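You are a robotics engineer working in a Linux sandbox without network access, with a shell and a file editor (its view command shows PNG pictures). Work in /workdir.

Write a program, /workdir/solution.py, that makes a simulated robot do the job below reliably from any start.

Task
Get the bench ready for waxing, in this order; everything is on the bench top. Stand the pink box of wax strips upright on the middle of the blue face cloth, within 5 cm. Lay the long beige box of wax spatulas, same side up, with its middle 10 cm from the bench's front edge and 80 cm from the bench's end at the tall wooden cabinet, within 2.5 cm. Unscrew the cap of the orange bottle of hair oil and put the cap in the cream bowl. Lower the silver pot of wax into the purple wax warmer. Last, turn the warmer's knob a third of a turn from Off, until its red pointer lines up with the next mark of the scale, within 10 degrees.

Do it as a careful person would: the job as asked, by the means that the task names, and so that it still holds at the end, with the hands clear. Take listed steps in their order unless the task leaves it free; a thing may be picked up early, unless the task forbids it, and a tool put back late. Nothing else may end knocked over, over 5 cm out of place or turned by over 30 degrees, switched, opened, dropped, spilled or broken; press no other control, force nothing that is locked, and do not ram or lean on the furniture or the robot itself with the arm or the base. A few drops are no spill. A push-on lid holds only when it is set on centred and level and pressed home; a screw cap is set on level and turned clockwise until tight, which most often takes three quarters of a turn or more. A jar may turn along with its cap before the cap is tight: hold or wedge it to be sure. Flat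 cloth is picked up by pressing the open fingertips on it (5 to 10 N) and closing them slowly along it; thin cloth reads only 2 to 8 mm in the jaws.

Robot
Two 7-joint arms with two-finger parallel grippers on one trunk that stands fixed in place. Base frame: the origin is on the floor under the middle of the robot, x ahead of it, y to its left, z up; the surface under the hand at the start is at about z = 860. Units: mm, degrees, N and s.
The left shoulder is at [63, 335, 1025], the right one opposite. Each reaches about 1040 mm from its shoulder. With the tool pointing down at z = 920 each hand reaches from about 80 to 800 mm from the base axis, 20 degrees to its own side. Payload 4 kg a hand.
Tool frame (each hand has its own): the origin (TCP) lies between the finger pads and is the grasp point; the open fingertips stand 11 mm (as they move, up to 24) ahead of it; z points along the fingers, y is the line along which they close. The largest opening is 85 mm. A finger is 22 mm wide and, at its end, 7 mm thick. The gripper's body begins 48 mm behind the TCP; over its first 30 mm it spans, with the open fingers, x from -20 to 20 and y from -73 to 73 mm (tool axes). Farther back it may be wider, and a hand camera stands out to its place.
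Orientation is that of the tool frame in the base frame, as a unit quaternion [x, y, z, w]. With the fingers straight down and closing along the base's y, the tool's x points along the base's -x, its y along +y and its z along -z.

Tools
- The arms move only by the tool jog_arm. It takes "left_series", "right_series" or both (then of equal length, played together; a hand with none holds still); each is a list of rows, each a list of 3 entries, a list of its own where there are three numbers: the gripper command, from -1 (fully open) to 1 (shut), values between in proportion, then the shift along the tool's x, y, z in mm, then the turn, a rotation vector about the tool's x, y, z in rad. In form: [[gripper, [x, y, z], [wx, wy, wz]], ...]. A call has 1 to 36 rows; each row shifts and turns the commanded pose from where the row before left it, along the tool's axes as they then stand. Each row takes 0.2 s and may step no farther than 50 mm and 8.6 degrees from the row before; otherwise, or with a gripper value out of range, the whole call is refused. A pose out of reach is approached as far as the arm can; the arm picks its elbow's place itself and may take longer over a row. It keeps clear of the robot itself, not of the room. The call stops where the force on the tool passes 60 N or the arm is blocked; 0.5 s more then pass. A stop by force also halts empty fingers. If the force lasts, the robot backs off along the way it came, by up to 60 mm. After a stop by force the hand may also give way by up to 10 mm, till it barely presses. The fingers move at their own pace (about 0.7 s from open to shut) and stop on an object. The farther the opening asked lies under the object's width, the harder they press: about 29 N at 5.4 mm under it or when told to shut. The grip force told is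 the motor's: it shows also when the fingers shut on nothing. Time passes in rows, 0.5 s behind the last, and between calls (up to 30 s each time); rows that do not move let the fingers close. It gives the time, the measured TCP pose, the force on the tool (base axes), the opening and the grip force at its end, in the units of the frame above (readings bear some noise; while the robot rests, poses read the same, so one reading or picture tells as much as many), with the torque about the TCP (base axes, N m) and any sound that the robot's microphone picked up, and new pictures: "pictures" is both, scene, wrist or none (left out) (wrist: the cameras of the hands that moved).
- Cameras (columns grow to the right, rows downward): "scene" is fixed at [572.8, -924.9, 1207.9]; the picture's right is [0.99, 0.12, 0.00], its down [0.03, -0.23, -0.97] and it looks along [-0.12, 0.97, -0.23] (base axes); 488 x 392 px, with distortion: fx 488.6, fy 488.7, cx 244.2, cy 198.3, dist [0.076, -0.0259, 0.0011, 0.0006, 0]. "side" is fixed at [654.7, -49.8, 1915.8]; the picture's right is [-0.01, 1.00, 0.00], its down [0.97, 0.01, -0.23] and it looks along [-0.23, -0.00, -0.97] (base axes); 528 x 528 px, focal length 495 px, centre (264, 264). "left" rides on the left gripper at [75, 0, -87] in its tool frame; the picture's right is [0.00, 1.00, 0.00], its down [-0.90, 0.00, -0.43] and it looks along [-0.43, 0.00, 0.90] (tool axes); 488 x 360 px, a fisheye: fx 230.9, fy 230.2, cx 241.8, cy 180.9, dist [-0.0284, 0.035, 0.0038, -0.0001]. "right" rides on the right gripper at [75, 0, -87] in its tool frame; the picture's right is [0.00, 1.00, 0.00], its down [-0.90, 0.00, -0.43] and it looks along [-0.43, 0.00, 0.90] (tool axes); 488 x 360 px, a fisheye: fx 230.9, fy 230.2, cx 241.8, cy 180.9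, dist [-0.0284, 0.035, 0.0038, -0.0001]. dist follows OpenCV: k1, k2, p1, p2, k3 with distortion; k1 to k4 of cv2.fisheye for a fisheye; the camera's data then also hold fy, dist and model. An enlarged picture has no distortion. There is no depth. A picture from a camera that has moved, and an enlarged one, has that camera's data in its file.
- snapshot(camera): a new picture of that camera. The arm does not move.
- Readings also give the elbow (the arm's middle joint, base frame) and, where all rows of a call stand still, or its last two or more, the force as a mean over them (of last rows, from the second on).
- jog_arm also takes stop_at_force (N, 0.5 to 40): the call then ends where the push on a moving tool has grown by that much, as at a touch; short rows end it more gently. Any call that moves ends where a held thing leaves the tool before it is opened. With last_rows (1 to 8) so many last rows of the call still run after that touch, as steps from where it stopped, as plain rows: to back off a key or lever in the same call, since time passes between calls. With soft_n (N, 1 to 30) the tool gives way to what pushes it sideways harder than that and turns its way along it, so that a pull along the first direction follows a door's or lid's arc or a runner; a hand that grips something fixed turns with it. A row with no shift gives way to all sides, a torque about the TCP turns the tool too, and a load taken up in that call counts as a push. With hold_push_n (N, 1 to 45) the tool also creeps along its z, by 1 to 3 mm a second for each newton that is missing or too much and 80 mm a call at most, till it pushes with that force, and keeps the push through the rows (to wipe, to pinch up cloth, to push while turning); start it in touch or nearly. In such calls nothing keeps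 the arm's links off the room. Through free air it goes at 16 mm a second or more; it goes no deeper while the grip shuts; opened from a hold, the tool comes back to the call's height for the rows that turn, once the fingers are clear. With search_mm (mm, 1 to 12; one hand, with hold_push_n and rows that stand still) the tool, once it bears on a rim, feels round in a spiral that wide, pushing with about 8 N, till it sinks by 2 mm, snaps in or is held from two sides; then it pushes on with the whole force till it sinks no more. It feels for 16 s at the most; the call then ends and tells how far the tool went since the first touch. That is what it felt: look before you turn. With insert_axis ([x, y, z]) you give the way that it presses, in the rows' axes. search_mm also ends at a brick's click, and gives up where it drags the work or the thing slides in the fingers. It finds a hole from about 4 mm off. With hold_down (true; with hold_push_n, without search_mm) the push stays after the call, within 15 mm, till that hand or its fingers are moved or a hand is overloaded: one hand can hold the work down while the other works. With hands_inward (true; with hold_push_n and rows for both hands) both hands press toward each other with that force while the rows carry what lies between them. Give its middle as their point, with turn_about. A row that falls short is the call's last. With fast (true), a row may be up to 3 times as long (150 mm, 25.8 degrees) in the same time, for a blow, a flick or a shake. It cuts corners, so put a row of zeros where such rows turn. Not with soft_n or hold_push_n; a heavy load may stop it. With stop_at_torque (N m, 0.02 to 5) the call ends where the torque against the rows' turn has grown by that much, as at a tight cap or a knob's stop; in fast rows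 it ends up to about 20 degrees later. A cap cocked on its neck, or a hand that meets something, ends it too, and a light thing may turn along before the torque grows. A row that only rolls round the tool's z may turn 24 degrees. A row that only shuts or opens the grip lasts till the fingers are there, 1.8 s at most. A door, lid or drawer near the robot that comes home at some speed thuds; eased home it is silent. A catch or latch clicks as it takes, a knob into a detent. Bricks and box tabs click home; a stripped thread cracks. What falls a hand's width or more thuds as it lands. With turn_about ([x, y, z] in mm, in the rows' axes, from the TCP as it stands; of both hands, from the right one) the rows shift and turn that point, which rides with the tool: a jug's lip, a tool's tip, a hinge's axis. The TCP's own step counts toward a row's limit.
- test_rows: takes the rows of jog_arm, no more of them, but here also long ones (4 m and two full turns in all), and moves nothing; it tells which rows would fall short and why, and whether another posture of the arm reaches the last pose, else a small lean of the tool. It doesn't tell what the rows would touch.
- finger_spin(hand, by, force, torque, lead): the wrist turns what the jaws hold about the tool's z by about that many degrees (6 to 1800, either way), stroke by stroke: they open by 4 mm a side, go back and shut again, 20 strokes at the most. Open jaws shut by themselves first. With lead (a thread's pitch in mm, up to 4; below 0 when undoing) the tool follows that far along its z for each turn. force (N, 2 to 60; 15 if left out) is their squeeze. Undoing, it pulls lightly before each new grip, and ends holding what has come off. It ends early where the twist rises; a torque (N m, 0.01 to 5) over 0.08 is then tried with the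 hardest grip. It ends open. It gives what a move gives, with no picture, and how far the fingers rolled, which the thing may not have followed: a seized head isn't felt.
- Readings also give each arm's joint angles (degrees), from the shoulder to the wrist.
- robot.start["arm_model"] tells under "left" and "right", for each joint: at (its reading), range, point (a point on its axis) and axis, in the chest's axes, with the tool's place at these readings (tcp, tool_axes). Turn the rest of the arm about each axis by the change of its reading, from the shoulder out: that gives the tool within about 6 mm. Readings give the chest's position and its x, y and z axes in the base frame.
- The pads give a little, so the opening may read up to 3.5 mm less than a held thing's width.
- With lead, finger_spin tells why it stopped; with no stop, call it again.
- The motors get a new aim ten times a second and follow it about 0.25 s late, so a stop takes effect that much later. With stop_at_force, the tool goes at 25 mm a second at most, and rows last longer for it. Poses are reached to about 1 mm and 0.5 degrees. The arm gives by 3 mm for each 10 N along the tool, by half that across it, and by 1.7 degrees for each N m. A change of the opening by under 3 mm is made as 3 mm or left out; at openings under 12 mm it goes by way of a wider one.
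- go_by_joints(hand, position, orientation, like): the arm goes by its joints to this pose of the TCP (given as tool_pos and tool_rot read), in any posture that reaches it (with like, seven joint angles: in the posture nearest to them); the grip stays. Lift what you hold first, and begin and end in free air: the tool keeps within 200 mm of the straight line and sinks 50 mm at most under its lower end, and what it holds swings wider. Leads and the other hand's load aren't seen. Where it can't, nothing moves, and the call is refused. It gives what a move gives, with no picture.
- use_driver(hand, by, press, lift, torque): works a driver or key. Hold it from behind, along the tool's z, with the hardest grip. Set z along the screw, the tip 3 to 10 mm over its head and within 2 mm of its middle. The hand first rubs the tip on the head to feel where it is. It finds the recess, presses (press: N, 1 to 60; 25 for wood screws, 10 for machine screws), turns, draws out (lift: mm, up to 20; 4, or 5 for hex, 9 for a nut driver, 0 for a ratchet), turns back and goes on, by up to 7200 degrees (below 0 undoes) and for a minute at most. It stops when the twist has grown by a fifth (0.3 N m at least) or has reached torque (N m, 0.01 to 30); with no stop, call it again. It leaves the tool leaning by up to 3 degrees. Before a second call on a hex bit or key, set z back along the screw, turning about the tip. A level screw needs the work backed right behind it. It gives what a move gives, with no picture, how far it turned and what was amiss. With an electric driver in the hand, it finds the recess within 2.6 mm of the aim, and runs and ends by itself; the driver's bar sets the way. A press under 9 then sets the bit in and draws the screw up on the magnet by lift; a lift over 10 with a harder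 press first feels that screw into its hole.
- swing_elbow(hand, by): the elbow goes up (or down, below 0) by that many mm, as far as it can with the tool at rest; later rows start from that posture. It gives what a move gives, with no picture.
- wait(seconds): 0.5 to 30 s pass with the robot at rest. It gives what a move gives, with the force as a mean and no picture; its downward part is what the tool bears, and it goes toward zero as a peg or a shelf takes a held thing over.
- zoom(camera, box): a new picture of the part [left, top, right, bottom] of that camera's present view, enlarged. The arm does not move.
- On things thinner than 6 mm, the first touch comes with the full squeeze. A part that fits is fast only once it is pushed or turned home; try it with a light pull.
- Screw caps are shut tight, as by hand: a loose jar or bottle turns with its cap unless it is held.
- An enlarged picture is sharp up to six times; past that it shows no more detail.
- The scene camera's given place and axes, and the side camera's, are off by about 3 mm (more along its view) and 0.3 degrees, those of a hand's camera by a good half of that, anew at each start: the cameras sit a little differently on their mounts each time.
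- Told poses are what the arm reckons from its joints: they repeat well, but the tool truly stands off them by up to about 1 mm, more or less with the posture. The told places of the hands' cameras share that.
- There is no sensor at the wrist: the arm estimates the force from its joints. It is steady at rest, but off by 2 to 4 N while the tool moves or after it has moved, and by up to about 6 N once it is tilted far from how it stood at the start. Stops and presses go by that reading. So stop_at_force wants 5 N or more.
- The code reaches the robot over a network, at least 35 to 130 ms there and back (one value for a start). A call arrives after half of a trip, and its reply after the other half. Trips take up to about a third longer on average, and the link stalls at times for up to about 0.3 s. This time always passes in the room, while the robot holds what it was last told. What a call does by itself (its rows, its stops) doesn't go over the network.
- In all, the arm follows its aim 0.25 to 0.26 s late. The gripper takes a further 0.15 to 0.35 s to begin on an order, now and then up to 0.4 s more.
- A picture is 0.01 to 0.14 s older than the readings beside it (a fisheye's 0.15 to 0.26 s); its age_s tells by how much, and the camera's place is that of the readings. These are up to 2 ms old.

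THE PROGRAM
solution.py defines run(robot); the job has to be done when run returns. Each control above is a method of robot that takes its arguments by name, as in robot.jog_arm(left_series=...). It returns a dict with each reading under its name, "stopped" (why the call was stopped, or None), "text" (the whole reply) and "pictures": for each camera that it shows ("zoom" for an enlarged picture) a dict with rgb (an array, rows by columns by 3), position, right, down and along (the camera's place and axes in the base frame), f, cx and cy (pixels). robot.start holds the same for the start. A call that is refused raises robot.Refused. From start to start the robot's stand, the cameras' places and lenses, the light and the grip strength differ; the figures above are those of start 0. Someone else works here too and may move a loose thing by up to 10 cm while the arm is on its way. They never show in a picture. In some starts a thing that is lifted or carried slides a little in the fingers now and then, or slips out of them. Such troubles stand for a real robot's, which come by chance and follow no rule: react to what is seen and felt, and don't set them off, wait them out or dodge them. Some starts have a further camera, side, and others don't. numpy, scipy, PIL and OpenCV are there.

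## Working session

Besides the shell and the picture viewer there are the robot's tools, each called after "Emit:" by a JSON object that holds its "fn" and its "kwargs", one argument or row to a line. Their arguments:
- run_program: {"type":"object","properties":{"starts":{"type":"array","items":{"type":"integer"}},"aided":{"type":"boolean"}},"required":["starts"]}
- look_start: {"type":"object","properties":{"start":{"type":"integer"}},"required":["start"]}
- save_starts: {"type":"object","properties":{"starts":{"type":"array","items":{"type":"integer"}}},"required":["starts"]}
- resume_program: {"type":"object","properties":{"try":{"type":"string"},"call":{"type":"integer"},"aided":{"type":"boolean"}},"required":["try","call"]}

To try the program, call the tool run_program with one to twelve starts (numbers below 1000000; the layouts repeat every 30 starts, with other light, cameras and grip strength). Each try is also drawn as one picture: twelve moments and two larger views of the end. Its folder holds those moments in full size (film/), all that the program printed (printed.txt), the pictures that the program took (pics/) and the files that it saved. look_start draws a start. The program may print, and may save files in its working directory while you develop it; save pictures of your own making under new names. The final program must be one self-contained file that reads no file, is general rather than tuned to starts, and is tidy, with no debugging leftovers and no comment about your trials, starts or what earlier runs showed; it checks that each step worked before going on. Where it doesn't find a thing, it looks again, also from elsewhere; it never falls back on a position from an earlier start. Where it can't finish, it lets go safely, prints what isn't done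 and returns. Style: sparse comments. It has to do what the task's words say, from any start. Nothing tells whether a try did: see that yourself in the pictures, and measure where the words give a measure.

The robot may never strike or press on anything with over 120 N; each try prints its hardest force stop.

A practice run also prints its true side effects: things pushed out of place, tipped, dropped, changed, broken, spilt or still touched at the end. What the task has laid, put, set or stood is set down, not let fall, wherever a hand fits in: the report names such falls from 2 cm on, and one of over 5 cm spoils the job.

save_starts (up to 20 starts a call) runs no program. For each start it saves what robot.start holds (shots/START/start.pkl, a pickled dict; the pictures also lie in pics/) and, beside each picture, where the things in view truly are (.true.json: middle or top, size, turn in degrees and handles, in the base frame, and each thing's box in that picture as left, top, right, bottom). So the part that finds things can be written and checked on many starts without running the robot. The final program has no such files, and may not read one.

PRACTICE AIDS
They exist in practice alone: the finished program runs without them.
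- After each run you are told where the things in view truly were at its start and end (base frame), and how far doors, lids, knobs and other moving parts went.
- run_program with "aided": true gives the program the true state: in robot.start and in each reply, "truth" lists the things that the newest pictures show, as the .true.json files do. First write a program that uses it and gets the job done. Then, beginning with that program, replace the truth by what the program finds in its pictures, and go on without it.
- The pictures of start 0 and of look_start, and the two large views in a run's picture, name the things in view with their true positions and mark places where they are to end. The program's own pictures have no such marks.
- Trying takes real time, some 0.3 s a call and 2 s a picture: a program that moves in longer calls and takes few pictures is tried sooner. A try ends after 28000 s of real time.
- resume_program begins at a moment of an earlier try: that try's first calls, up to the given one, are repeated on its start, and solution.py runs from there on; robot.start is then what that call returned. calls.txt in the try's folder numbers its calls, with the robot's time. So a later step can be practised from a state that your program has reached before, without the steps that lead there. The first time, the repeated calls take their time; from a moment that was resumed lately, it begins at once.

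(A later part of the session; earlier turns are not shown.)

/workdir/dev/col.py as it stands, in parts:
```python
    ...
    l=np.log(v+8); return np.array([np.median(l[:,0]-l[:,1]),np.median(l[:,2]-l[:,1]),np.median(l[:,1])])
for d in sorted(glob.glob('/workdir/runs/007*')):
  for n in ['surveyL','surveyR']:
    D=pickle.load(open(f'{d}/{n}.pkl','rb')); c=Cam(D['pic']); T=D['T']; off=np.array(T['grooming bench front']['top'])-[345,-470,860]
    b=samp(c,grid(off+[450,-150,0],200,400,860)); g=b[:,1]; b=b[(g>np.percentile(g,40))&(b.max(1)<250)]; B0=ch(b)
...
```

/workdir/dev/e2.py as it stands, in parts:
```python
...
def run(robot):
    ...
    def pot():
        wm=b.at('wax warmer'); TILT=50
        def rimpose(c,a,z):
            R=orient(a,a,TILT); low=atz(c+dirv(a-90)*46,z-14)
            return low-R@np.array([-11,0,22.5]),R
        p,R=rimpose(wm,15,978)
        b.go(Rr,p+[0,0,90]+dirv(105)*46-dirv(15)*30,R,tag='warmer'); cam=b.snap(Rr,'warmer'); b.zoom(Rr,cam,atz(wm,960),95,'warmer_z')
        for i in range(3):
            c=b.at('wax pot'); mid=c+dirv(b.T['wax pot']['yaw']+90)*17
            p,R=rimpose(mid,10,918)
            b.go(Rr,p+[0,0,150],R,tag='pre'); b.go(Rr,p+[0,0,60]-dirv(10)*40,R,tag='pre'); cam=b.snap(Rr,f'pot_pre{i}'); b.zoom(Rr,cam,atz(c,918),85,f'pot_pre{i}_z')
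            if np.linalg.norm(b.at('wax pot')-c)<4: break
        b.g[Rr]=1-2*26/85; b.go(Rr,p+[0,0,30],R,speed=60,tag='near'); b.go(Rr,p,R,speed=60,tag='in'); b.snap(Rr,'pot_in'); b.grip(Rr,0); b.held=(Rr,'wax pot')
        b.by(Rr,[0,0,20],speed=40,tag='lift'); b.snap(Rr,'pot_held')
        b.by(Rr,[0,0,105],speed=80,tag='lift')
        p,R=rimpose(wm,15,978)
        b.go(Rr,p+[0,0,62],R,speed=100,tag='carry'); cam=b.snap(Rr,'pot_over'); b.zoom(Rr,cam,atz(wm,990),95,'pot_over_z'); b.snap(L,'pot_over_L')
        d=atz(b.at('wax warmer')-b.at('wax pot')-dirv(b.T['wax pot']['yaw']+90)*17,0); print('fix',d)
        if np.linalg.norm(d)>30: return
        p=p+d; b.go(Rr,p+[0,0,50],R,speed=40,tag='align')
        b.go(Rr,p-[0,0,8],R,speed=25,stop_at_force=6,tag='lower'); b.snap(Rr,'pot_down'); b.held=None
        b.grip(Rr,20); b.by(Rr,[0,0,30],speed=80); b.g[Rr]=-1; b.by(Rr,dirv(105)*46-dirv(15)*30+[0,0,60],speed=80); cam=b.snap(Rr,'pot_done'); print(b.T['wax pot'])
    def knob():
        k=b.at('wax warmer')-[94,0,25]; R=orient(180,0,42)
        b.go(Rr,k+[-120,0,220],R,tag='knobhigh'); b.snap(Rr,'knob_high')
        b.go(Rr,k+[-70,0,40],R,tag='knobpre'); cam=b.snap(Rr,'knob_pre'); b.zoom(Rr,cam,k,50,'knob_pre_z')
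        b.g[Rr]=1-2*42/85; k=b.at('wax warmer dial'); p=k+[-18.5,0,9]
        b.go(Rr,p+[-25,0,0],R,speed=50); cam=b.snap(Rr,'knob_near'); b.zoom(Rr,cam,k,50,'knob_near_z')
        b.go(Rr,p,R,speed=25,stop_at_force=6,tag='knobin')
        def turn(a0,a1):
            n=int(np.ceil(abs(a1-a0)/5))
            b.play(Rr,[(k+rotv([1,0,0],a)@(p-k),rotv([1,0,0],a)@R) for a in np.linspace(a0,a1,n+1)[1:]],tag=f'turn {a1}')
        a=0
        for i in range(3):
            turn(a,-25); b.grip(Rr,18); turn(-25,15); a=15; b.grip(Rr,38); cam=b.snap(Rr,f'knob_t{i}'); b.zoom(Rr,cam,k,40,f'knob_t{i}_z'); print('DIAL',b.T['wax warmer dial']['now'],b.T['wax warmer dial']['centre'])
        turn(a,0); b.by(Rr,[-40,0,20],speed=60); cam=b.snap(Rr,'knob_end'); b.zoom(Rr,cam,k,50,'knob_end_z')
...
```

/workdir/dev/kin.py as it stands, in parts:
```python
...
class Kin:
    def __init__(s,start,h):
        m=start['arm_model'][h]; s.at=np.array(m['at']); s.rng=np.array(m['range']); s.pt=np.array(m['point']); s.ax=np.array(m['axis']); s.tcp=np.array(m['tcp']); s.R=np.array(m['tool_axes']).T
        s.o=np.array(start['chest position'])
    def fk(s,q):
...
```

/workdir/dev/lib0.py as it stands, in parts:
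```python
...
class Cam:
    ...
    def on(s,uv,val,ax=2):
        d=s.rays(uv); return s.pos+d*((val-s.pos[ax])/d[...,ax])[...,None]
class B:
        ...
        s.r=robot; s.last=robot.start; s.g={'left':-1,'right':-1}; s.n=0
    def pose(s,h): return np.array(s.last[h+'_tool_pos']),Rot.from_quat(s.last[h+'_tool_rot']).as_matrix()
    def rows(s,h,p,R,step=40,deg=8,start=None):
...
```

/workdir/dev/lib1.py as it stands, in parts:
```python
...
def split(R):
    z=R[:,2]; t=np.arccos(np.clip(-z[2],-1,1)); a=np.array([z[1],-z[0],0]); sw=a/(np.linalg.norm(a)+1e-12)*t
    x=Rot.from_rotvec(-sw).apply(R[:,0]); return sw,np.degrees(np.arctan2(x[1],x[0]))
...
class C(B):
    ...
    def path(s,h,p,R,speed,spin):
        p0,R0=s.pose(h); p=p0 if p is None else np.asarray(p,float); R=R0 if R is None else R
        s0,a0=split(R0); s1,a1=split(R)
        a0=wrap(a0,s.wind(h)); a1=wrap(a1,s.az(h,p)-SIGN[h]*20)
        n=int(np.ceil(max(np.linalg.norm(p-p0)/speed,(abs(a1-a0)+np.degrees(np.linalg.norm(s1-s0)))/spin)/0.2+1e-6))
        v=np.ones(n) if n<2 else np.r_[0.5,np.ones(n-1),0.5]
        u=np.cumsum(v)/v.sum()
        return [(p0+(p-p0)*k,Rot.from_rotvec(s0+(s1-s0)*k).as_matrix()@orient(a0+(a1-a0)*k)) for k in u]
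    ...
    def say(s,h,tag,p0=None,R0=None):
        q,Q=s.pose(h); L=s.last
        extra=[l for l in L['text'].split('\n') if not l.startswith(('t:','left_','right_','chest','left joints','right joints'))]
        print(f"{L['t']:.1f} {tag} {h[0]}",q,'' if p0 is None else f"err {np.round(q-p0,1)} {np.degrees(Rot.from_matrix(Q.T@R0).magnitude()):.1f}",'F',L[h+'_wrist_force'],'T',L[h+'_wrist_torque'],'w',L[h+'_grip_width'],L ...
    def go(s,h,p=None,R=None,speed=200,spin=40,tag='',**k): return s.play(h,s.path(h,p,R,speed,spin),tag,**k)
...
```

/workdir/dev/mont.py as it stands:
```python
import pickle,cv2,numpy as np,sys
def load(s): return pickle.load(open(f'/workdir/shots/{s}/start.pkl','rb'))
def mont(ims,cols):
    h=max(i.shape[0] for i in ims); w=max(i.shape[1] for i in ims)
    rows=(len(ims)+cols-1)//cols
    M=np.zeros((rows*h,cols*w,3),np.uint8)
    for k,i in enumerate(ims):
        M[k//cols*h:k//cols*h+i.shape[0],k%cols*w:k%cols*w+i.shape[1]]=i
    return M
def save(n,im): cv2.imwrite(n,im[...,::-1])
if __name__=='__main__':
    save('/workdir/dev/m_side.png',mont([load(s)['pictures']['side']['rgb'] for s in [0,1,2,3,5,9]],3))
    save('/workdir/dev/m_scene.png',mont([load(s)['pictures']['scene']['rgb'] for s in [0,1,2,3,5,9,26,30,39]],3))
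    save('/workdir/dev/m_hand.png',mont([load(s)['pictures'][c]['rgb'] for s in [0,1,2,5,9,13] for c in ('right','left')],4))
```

```bash
mkdir -p /workdir/src; cd /workdir; cat > src/a_base.py <<'E'
"""Gets the bench ready for waxing. Everything is found with the two hand cameras."""
import cv2
import numpy as np
from scipy.spatial.transform import Rotation

BENCH = 860.0
LEFT, RIGHT = "left", "right"
SIDE = {LEFT: 1, RIGHT: -1}
UP = np.array([0.0, 0.0, 1.0])


class Trouble(Exception):
    """A step cannot go on."""


# ---------------------------------------------------------------- geometry

def spin(axis, degrees):
    return Rotation.from_rotvec(np.asarray(axis, float) * np.radians(degrees)).as_matrix()


def toward(degrees):
    return np.array([np.cos(np.radians(degrees)), np.sin(np.radians(degrees)), 0.0])


def bearing(v):
    return np.degrees(np.arctan2(v[1], v[0]))


def wrap(angle, middle=0.0, period=360.0):
    return (angle - middle + period / 2) % period - period / 2 + middle


def above(p, height):
    return np.array([p[0], p[1], BENCH + height])


def apart(p, q):
    return float(np.hypot(p[0] - q[0], p[1] - q[1]))


def orient(roll, heading=0.0, tilt=0.0):
    """Fingers down with the camera toward `roll`, then tilted toward `heading`."""
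    return spin(toward(heading - 90), tilt) @ spin(UP, roll) @ np.diag([1.0, -1.0, -1.0])


def swing_and_roll(rot):
    z = rot[:, 2]
    axis = np.array([z[1], -z[0], 0.0])
    swing = axis / (np.linalg.norm(axis) + 1e-12) * np.arccos(np.clip(-z[2], -1, 1))
    return swing, bearing(Rotation.from_rotvec(-swing).apply(rot[:, 0]))


E
cat > src/b_view.py <<'E'
# ---------------------------------------------------------------- pictures

class View:
    """A hand camera's picture as log brightness and two log colour ratios, relative to the bench."""

    def __init__(self, picture, tool, opening, bench_tint=None):
        self.eye = np.array(picture["position"], float)
        u, _, v = np.linalg.svd(np.array([picture["right"], picture["down"], picture["along"]], float))
        self.axes = u @ v
        self.focal = np.array([picture["f"], picture.get("fy", picture["f"])])
        self.centre = np.array([picture["cx"], picture["cy"]])
        self.lens = np.array(picture["dist"], float) if picture.get("model") == "fisheye" else None
        rgb = cv2.GaussianBlur(np.asarray(picture["rgb"], np.float32), (0, 0), 0.7)
        self.size = np.array(rgb.shape[1::-1])
        log = np.log(rgb + 8)
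        look = np.dstack([log[..., 1], log[..., 0] - log[..., 1], log[..., 2] - log[..., 1]])
        free = self._free_of_fingers(tool, opening)
        level = np.percentile(look[free, 0], 70)
        if bench_tint is None:
            bench_tint = np.median(look[free & (look[..., 0] > level - 0.15) & (rgb.max(2) < 250)], axis=0)[1:]
        self.bench_tint = bench_tint
        self.look = np.dstack([look - np.r_[level, bench_tint], free]).astype(np.float32)

    def _free_of_fingers(self, tool, opening):
        free = np.ones(self.size[::-1], np.uint8)
        half = opening / 2
        tip = 25 - 13 * (opening / 85) ** 2.5
        parts = []
        for s in (-1, 1):
            parts.append([(x, s * y, z) for x in (-12, 12) for y, z in
                          ((half - 1, tip), (half + 10, tip), (half + 19, tip - 30), (half - 1, tip - 42))])
            parts.append([(x, s * y, z) for x in (-14, 21) for y, z in
                          ((half + 2, tip - 37), (half + 20, tip - 33), (half + 36, tip - 60), (70, -62), (4, -66))])
        parts.append([(x, y, z) for x in (-20, 38) for y in (-40, 40) for z in (-62, -75)])
        for part in parts:
            corners = tool[0] + np.array(part, float) @ tool[1].T
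            mix = np.linspace(0, 1, 5)[:, None, None, None]
            points = self.project((mix * corners[:, None] + (1 - mix) * corners).reshape(-1, 3))
            cv2.fillConvexPoly(free, cv2.convexHull(np.clip(points, -3000, 3000).astype(np.int32)), 0)
        if self.lens is not None:
            rows, columns = np.indices(free.shape)
            free[np.hypot(columns - self.size[0] / 2, rows - self.size[1] / 2) > 0.505 * self.size[0]] = 0
        return free > 0

    def project(self, points):
        q = (np.asarray(points, float) - self.eye) @ self.axes.T
        if self.lens is None:
            return q[..., :2] / np.maximum(q[..., 2:], 1.0) * self.focal + self.centre
        r = np.hypot(q[..., 0], q[..., 1]) + 1e-9
        angle = np.minimum(np.arctan2(r, q[..., 2]), 1.6)
        bent = angle * np.polyval(np.r_[self.lens[::-1], 1], angle ** 2)
        return q[..., :2] * (bent / r)[..., None] * self.focal + self.centre

    def pixels(self, uv):
        """The three channels at these pixels, and whether each is in sight."""
        flat = uv.reshape(-1, 2).astype(np.float32)
        padded = np.resize(flat, (len(flat) // 1000 + 1, 1000, 2))
        values = cv2.remap(self.look, padded, None, cv2.INTER_LINEAR).reshape(-1, 4)[:len(flat)]
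        values = values.reshape(*uv.shape[:-1], 4)
        return values[..., :3], values[..., 3] > 0.99

    def at(self, points):
        return self.pixels(self.project(points))


E
cat > dev/vt.py <<'E'
import sys,glob,pickle,os,time
sys.path.insert(0,'/workdir/dev')
for f in sorted(glob.glob('/workdir/src/[a-c]_*.py')): exec(compile(open(f).read(),f,'exec'))
from mont import mont
np.set_printoptions(suppress=True,precision=2,linewidth=200)
_t={}
def load(d,n):
    D=pickle.load(open(f'{d}/{n}.pkl','rb')); S=D['state']; p=D['pic']
    h=min((LEFT,RIGHT),key=lambda h:abs(np.linalg.norm(np.subtract(S[h+'_tool_pos'],p['position']))-115))
    tool=(np.array(S[h+'_tool_pos']),Rotation.from_quat(S[h+'_tool_rot']).as_matrix())
    key=(d,h); sv='survey'+h[0].upper()
    if key not in _t and n!=sv and os.path.exists(f'{d}/{sv}.pkl'): load(d,sv)
    v=View(p,tool,S[h+'_grip_width'],_t.get(key)); _t.setdefault(key,v.bench_tint)
    v.rgb=p['rgb']; v.T=D.get('T'); v.tool=tool; v.S=S; v.name=os.path.basename(d)+' '+n; v.hand=h
    if v.T and 'grooming bench front' in v.T: v.off=np.array(v.T['grooming bench front']['top'])-[345,-470,860]
    return v
def bgr(v,k=1):
    im=v.rgb[...,::-1].copy()
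    if k!=1: im=cv2.resize(im,None,fx=k,fy=k,interpolation=cv2.INTER_CUBIC)
    cv2.putText(im,v.name,(3,12),0,0.45,(0,255,0),1); return im
def dots(im,v,P,col=(0,255,0),k=1):
    for u in v.project(np.reshape(P,(-1,3))):
        u=(u+.5)*k-.5
        if 0<=u[0]<im.shape[1]-1 and 0<=u[1]<im.shape[0]-1: im[int(round(u[1])),int(round(u[0]))]=col
def show(ims,cols,n='m'): cv2.imwrite(f'/workdir/dev/{n}.png',mont(ims,cols))
RUNS=sorted(glob.glob('/workdir/runs/007*'))
E
cat > dev/t1.py <<'E'
exec(open('/workdir/dev/vt.py').read())
ims=[]
for n in 'surveyR spat_carried strips_held cap_held bowl_held pot_in pot_over_z pot_pre0_z knob_near_z'.split():
    v=load(RUNS[3],n); im=bgr(v); im=np.clip(im.astype(float)**0.6*9.2,0,255).astype(np.uint8)
    c,_=cv2.findContours((v.look[...,3]>0).astype(np.uint8),cv2.RETR_LIST,cv2.CHAIN_APPROX_NONE); cv2.drawContours(im,c,-1,(0,0,255),1); ims.append(im); print(n,v.S[v.hand+'_grip_width'],v.bench_tint)
show(ims,3)
E
python3 dev/t1.py
```

```text
surveyR 85.1 [ 0.09 -0.13]
spat_carried 42.9 [ 0.09 -0.13]
strips_held 26.0 [ 0.11 -0.14]
cap_held 51.3 [ 0.09 -0.13]
bowl_held 28.4 [ 0.09 -0.13]
pot_in 26.0 [ 0.09 -0.13]
pot_over_z 5.9 [ 0.09 -0.13]
pot_pre0_z 85.1 [ 0.09 -0.13]
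knob_near_z 42.5 [ 0.09 -0.13]
```

View /workdir/dev/m.png

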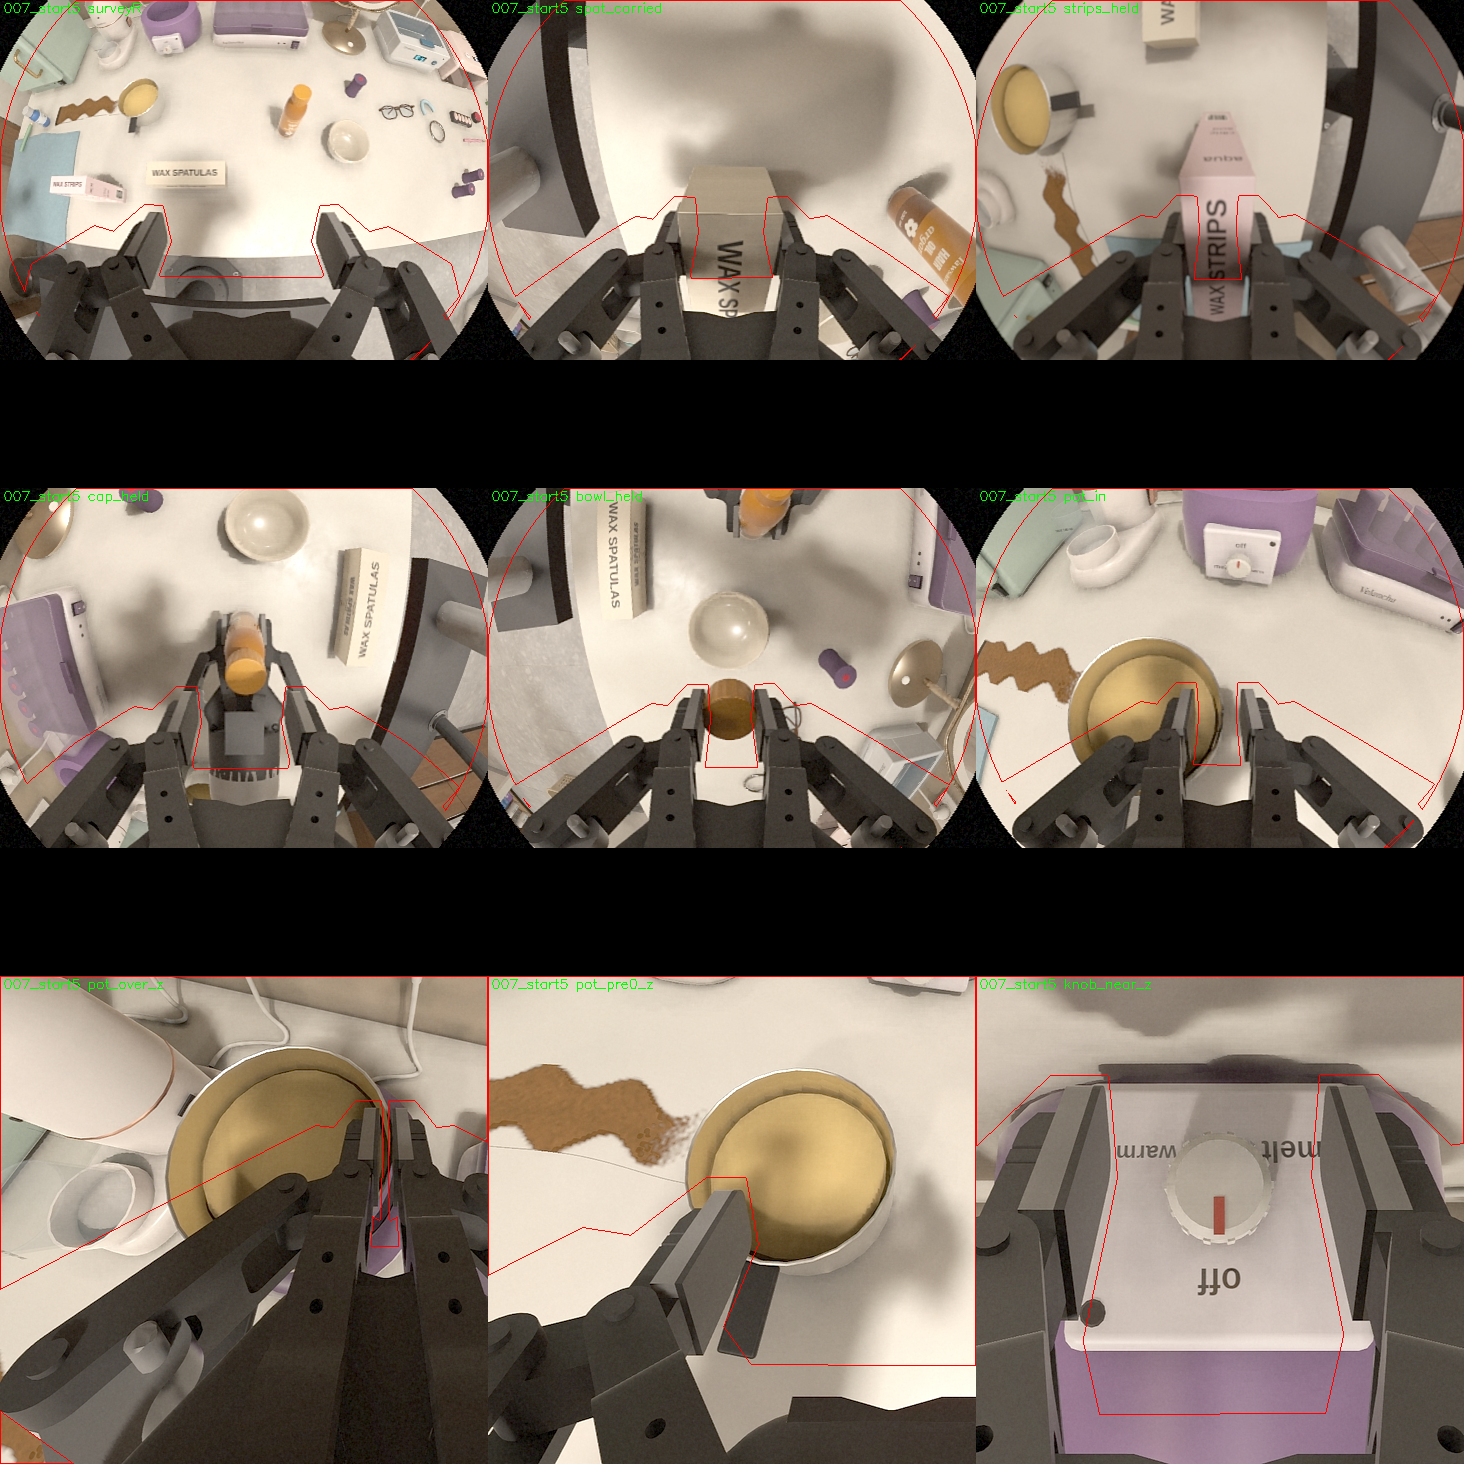

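```bash
cd /workdir; python3 - <<'E'
s=open('src/b_view.py').read()
s=s.replace("((half - 1, tip), (half + 10, tip), (half + 19, tip - 30), (half - 1, tip - 42))","((half, tip), (half + 9, tip), (half + 16, tip - 30), (half, tip - 42))")
s=s.replace("for x in (-14, 21) for y, z in\n                          ((half + 2, tip - 37), (half + 20, tip - 33), (half + 36, tip - 60), (70, -62), (4, -66))","for x in (-14, 19) for y, z in\n                          ((half + 3, tip - 43), (half + 20, tip - 42), (half + 33, tip - 66), (62, -72), (6, -72))")
s=s.replace("for x in (-20, 38) for y in (-40, 40) for z in (-62, -75)","for x in (-20, 30) for y in (-40, 40) for z in (-66, -75)")
open('src/b_view.py','w').write(s)
E
python3 dev/t1.py >/dev/null; python3 -c "
import cv2; im=cv2.imread('/workdir/dev/m.png'); im=cv2.vconcat([im[:360],im[488:848],im[976:]]); cv2.imwrite('/workdir/dev/m.png',cv2.resize(im,None,fx=.8,fy=.8,interpolation=cv2.INTER_AREA))"
```

```text
(no output)
```

View /workdir/dev/m.png

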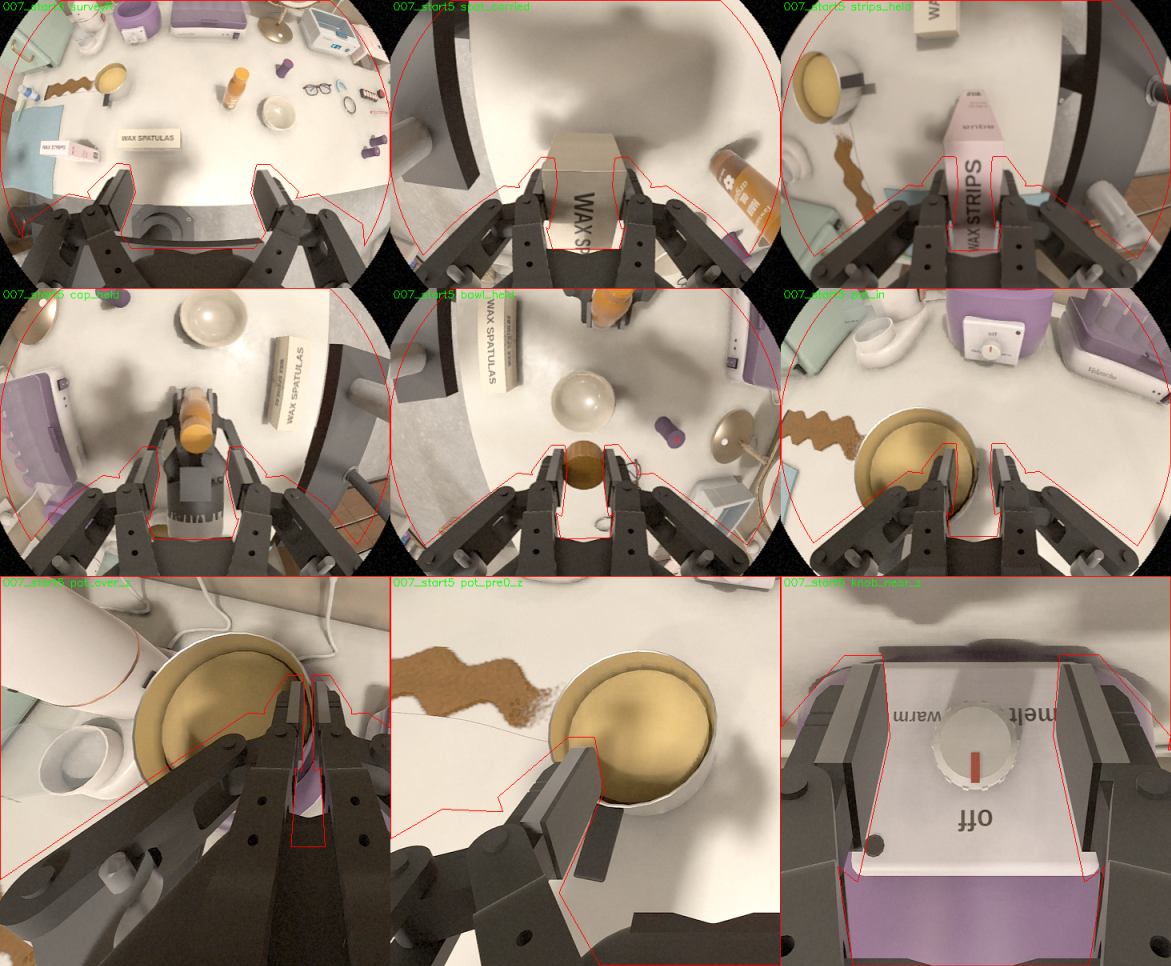

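```bash
cd /workdir; sed -i 's/for x in (-20, 30) for y in (-40, 40)/for x in (-20, 33) for y in (-40, 40)/' src/b_view.py; cat > dev/t2.py <<'E'
exec(open('/workdir/dev/vt.py').read())
def rect(v,c,ex,ey,half,k,tick=10):
    n=int(half*k); a=np.arange(-n,n)/k; P=np.array(c,float)+a[None,:,None]*np.array(ex)+a[:,None,None]*np.array(ey)
    u=v.project(P).astype(np.float32); im=cv2.remap(v.rgb[...,::-1].copy(),u,None,cv2.INTER_CUBIC)
    for i in range(-int(half/tick),int(half/tick)+1):
        for j in range(-int(half/tick),int(half/tick)+1):
            y,x=int(n+i*tick*k),int(n+j*tick*k); im[y-1:y+1,x-1:x+1]=(0,0,255) if i==0 or j==0 else (0,200,0)
    cv2.putText(im,v.name,(3,12),0,0.45,(255,0,0),1); return im
ims=[]; X,Y=[0,-1,0],[-1,0,0]
for r in (RUNS[1],RUNS[5]):
    v=load(r,'strips_hover0'); ims.append(rect(v,v.off+[340,70,1010],X,Y,50,4.8))
    v=load(r,'spat_hover0'); ims.append(rect(v,v.off+[380,-120,910],X,Y,80,3))
    v=load(r,'bowl'); ims.append(rect(v,v.off+[450,-450,906],X,Y,60,4))
    v=load(r,'pot_pre0_z'); ims.append(rect(v,v.off+[549,0,918],X,Y,80,3))
    v=load(r,'warmer_z'); ims.append(rect(v,v.off+[800,-40,961],X,Y,100,2.4))
    v=load(r,'knob_pre_z'); ims.append(rect(v,v.off+[700,-40,895],X,[0,0,-1],50,4.8))
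show(ims,4)
E
python3 dev/t2.py
```

```text
(no output)
```

View /workdir/dev/m.png

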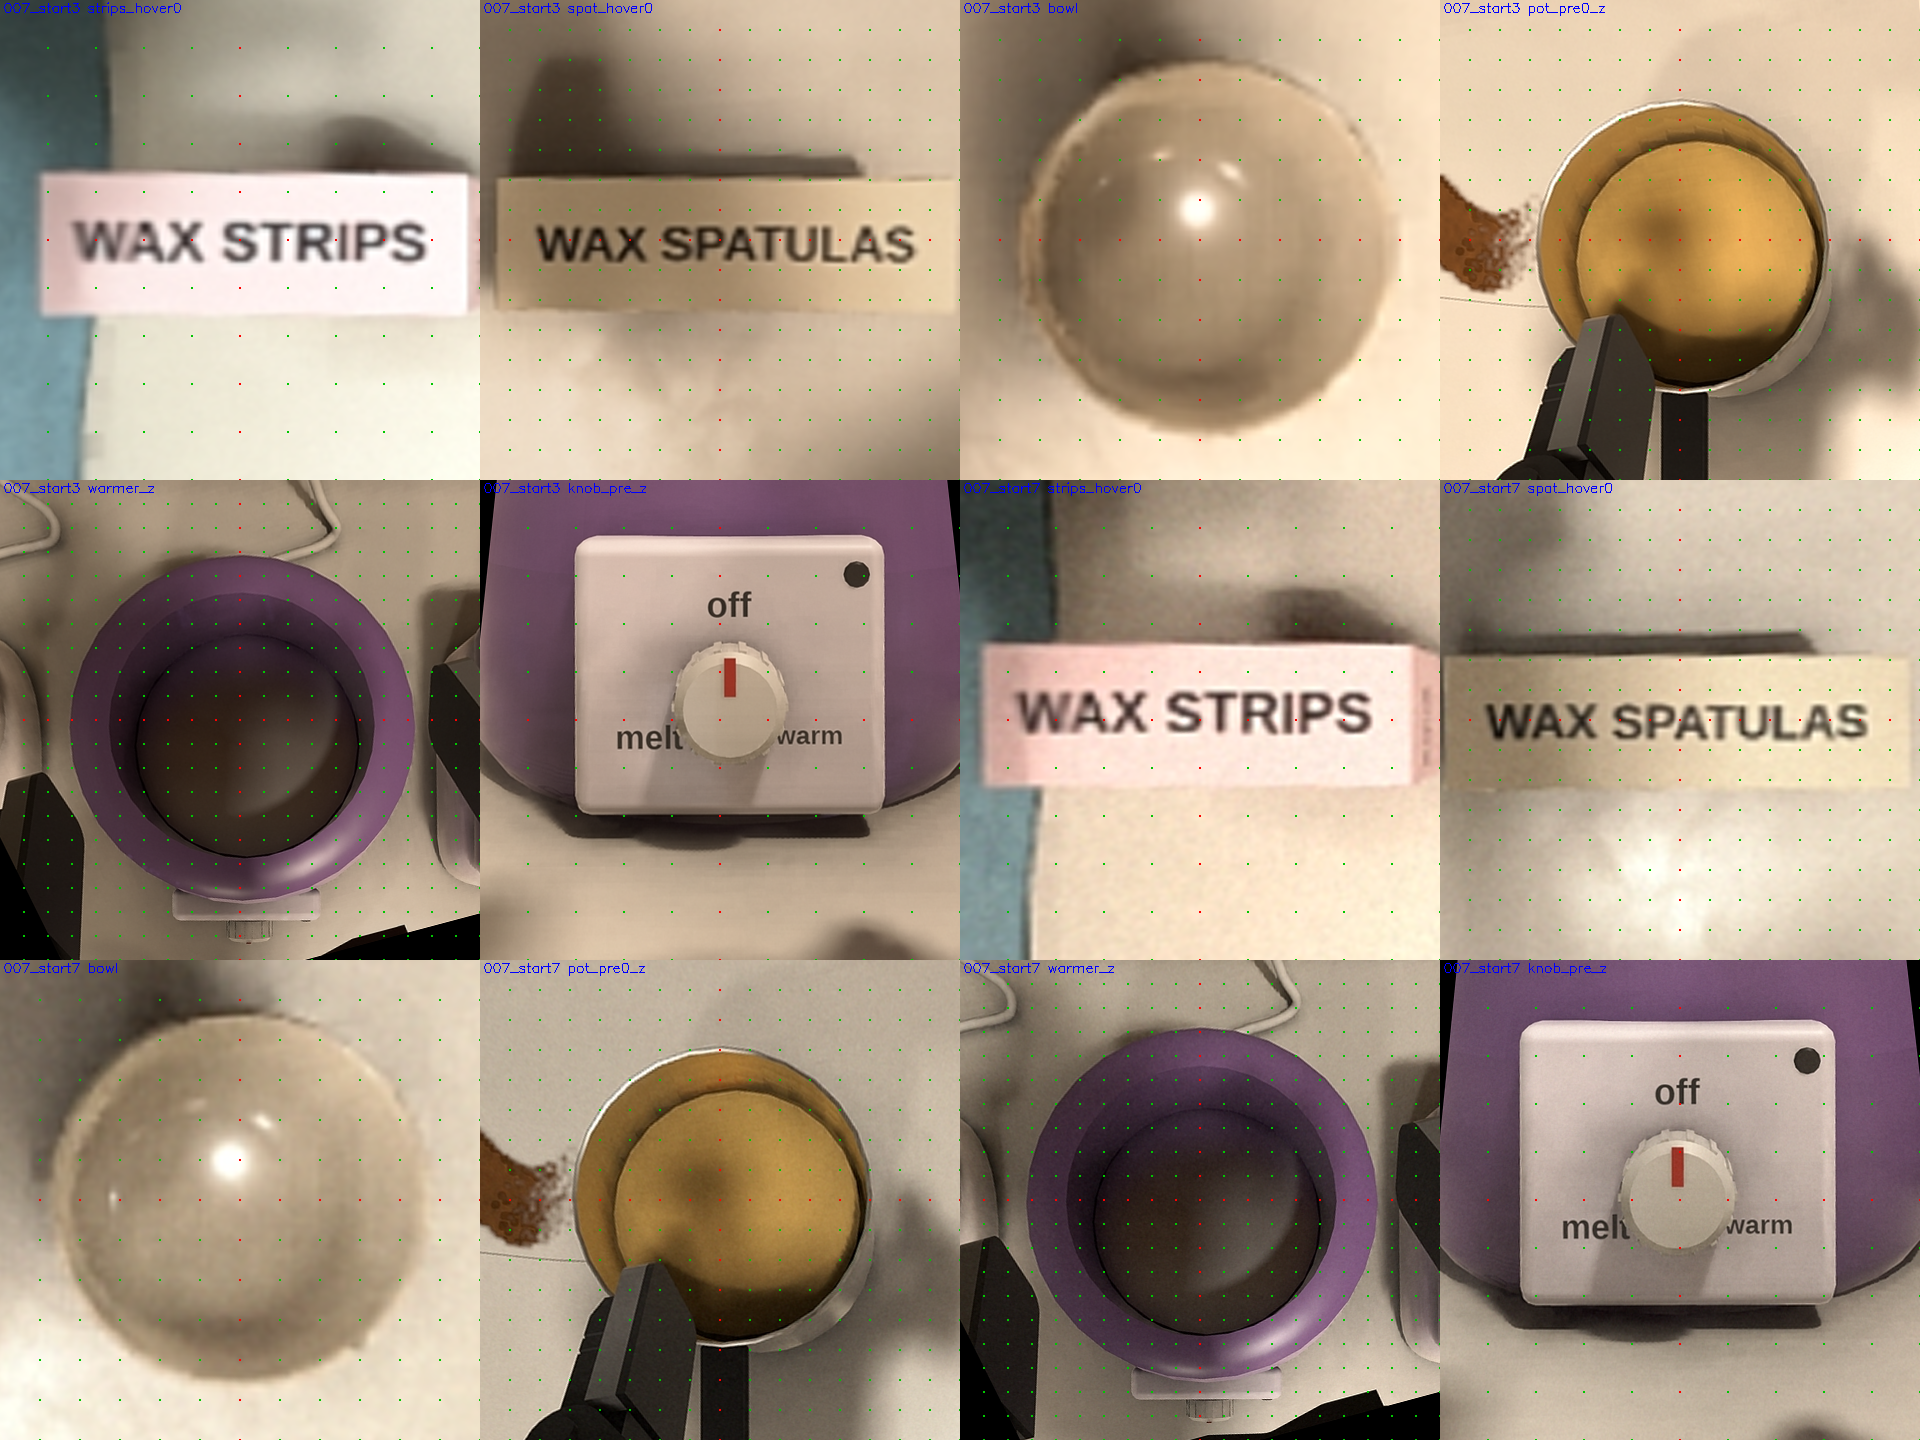

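```bash
cd /workdir; cat > src/c_shapes.py <<'E'
# ---------------------------------------------------------------- shapes
# A pose is (x, y, z, yaw, pitch, roll) of the middle of a thing's top. An outline is a list of
# (short pieces of edge, tint): the tint says how the picture changes on crossing the edge from
# its right to its left, seen from the camera; ANY takes every kind of change.

ANY = (0, 0, 0)
DARK, ORANGE, YELLOW, PURPLE = (-1, 0, 0), (0, 1, -1), (0, 0.5, -1.5), (0, 1, 2)


def pose_at(p, height, yaw=0.0):
    return np.r_[above(p, height), yaw, 0.0, 0.0]


def turn_of(pose):
    return Rotation.from_euler("ZYX", pose[3:], degrees=True).as_matrix()


def placed(points, pose):
    return np.asarray(points, float) @ turn_of(pose).T + pose[:3]


def line(p, q, piece=16.0):
    p, q = np.array(p, float), np.array(q, float)
    count = max(1, round(np.linalg.norm(q - p) / piece))
    return p + ((np.arange(count * 6) + 0.5) / (count * 6)).reshape(count, 6, 1) * (q - p)


def ring(radius, z, count=20):
    angle = (np.arange(count * 6) + 0.5).reshape(count, 6) * np.pi / (3 * count)
    return np.stack([radius * np.cos(angle), radius * np.sin(angle), np.full(angle.shape, float(z))], -1)


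def facing(pieces, eye, sign=1):
    """The pieces of a ring on the camera's side of its axis, or on the far side."""
    middle = pieces.mean(1)[:, :2]
    return pieces[sign * ((eye[:2] - middle) * middle).sum(1) > 0]


def flanks(radius, low, high, eye, piece=16.0):
    """The two sides of an upright cylinder."""
    reach = np.degrees(np.arccos(min(1.0, radius / (np.hypot(eye[0], eye[1]) + 1e-9))))
    if reach < 35:
        return np.zeros((0, 6, 3))
    a, b = radius * toward(bearing(eye) + reach), radius * toward(bearing(eye) - reach)
    return np.concatenate([line(a + low * UP, a + high * UP, piece), line(b + high * UP, b + low * UP, piece)])


def block(low, high, eye, piece=16.0):
    """The edges of a block that the camera sees."""
    ends = np.array([low, high], float)
    shows = np.array([eye < ends[0], eye > ends[1]])
    pieces = []
    for k, m, n in ((0, 1, 2), (1, 2, 0), (2, 0, 1)):
        for i, j in np.ndindex(2, 2):
            if shows[i, m] or shows[j, n]:
                edge = ends.copy()
                edge[:, m], edge[:, n] = ends[i, m], ends[j, n]
                pieces.append(line(*edge, piece))
    return np.concatenate(pieces)


def loop(corners, piece=16.0):
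    return np.concatenate([line(p, q, piece) for p, q in zip(corners, corners[1:] + corners[:1])])


def fit(views, outline, pose, span, rounds=(1.0, 0.35, 0.12)):
    """Moves the pose within `span` until the outline lies on edges.

    Gives the pose and the mean strength, 0 to 1, of the edges in sight."""
    pose, span = np.array(pose, float), np.array(span, float)
    free = np.flatnonzero(span)
    dice = np.random.default_rng(0)
    strength = 0.0
    for shrink in rounds:
        tables, slopes, total = [], [], 0
        for view in views:
            parts = outline((view.eye - pose[:3]) @ turn_of(pose))
            points = np.concatenate([p for p, _ in parts])
            tints = np.concatenate([np.tile(t, (len(p), 1)) for p, t in parts]).astype(np.float32)
            uv = view.project(placed(points, pose))
            along = np.gradient(uv, axis=1)
            normal = along[..., ::-1] * [1, -1] / (np.linalg.norm(along, axis=-1, keepdims=True) + 1e-9)
            slope = np.stack([((view.project(placed(points, pose + 0.1 * shrink * span * np.eye(6)[i])) - uv)
                               * normal).sum(-1).mean(-1) * 10 for i in free], -1)
            scale = max(1.0, np.median(np.linalg.norm(slope, axis=1)) / 8)
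            shifts = np.arange(-104, 105) * 0.25 * scale
            values, seen = view.pixels(uv[:, :, None] + normal[:, :, None] * shifts[:, None])
            seen = (seen[:, :, 8:] & seen[:, :, :-8]).mean(1) > 0.9
            change = (values[:, :, 8:] - values[:, :, :-8]).mean(1)
            edge = np.where(tints.any(1)[:, None], np.maximum((change * tints[:, None]).sum(-1), 0),
                            np.linalg.norm(change * np.float32([1, 3, 3]), axis=-1))
            table = np.where(seen, edge / (edge + 0.08), 0.3)
            keep = seen[:, 100]
            tables.append(table[keep])
            slopes.append(slope[keep] / (0.25 * scale))
            total += len(points)
        table, slope = np.concatenate(tables), np.concatenate(slopes)
        if len(table) < max(6, 0.2 * total / len(views)):
            return pose, 0.0
        best = np.zeros(len(free))
        for width, count in ((1.0, 1500 * len(free)), (0.25, 1000), (0.07, 500)):
            tries = np.vstack([best, best + width * dice.uniform(-1, 1, (count, len(free)))])
            where = np.clip(np.rint(tries @ slope.T).astype(int) + 100, 0, 200)
            scores = table[np.arange(len(table)), where].mean(1)
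            best, strength = tries[scores.argmax()], scores.max()
        pose[free] += best * shrink * span[free]
    return pose, float(strength)


def finger_outline(eye):
    return [(block((-11, y, -26.5), (11, y + 7.2, 11), eye, 6.0), ANY) for y in (-49.7, 42.5)]


E
cat > dev/t3.py <<'E'
exec(open('/workdir/dev/vt.py').read())
def draw(v,outline,pose,k=2,im=None,col=(0,255,0)):
    im=bgr(v,k) if im is None else im
    for p,t in outline((v.eye-pose[:3])@turn_of(pose)): dots(im,v,placed(p,pose),col,k)
    return im
if __name__=='__main__':
  ims=[]
  for r in RUNS:
    for ns in (['surveyL','cloth','strips_hover0'],['surveyR','spat_hover0','bowl','warmer','pot_pre0']):
        out=[]
        for n in ns:
            v=load(r,n); p0=np.r_[v.tool[0],Rotation.from_matrix(v.tool[1]).as_euler('ZYX',degrees=True)]
            t=time.time(); p,s=fit([v],finger_outline,p0,[5,5,5,0,0,0]); out.append(f'{(p-p0)[:3]@v.tool[1]} {s:.2f}')
            if n=='surveyR': 
                v.rgb=np.clip(v.rgb.astype(float)**0.6*9.2,0,255).astype(np.uint8); ims.append(draw(v,finger_outline,p,5)[950:1500,550:1900])
        print(r[-1],*out)
  print(time.time()-t); show(ims[:2],1)
E
sed -i 's/        self.look = np.dstack(\[look - np.r_\[level, bench_tint\], free\]).astype(np.float32)/        self.look = np.dstack([look - np.r_[level, bench_tint], free]).astype(np.float32)/' src/b_view.py
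python3 - <<'E'
s=open('/workdir/dev/t3.py').read()
s=s.replace("v=load(r,n); p0","v=load(r,n); v.look[...,3]=1; p0")
open('/workdir/dev/t3.py','w').write(s)
E
python3 dev/t3.py
```

```text
2 [-0.28  0.98  1.56] 0.79 [-0.79  0.86  2.25] 0.76 [-0.53  0.73  2.22] 0.76
2 [-1.95 -0.38 -4.68] 0.79 [-1.86 -0.66 -4.22] 0.80 [-2.53 -0.76 -4.02] 0.80 [-2.44 -0.51 -4.19] 0.80 [-2.56  0.09 -4.45] 0.79
3 [-0.5   1.2   0.45] 0.78 [0.43 0.68 0.83] 0.74 [0.55 1.14 0.98] 0.74
3 [-2.72 -0.75  0.41] 0.77 [-2.95 -0.64  1.08] 0.77 [-2.98 -0.8   1.4 ] 0.77 [-2.84 -0.83  1.41] 0.78 [-2.93 -1.24  1.84] 0.77
4 [0.68 0.14 2.45] 0.78 [1.65 0.01 2.22] 0.74 [ 1.55 -0.04  4.37] 0.73
4 [ 1.91 -0.95 -0.13] 0.78 [ 0.46 -0.73  0.09] 0.80 [ 0.67 -0.83 -0.04] 0.80 [-0.  -1.2  0. ] 0.80 [ 0.46 -0.77 -0.28] 0.77
5 [-0.84 -0.7   1.62] 0.76 [-0.33 -0.59  1.58] 0.75 [-0.63 -0.26  1.18] 0.74
5 [-0.46 -0.05  1.18] 0.78 [-0.13 -1.09 -0.33] 0.78 [-0.26 -0.92  2.44] 0.78 [-0.53 -0.78  1.22] 0.78 [-0.2  -0.29  1.3 ] 0.76
6 [ 2.47  0.68 -0.01] 0.77 [2.38 0.78 0.09] 0.77 [ 2.58  0.92 -0.15] 0.76
6 [-0.5  -1.61  0.45] 0.78 [-0.54 -1.68  0.55] 0.77 [ 0.06 -1.6   0.29] 0.77 [ 0.08 -1.54  0.01] 0.79 [-0.42 -1.35  0.01] 0.78
7 [-0.65 -0.47 -0.06] 0.80 [-0.54 -0.78  0.24] 0.78 [-0.56 -0.63  0.07] 0.77
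7 [0.46 0.14 0.02] 0.80 [ 1.64 -0.37  0.75] 0.79 [0.72 0.57 0.83] 0.79 [ 0.32 -0.52  0.28] 0.78 [ 1.25  0.51 -0.33] 0.78
0.018178701400756836
```

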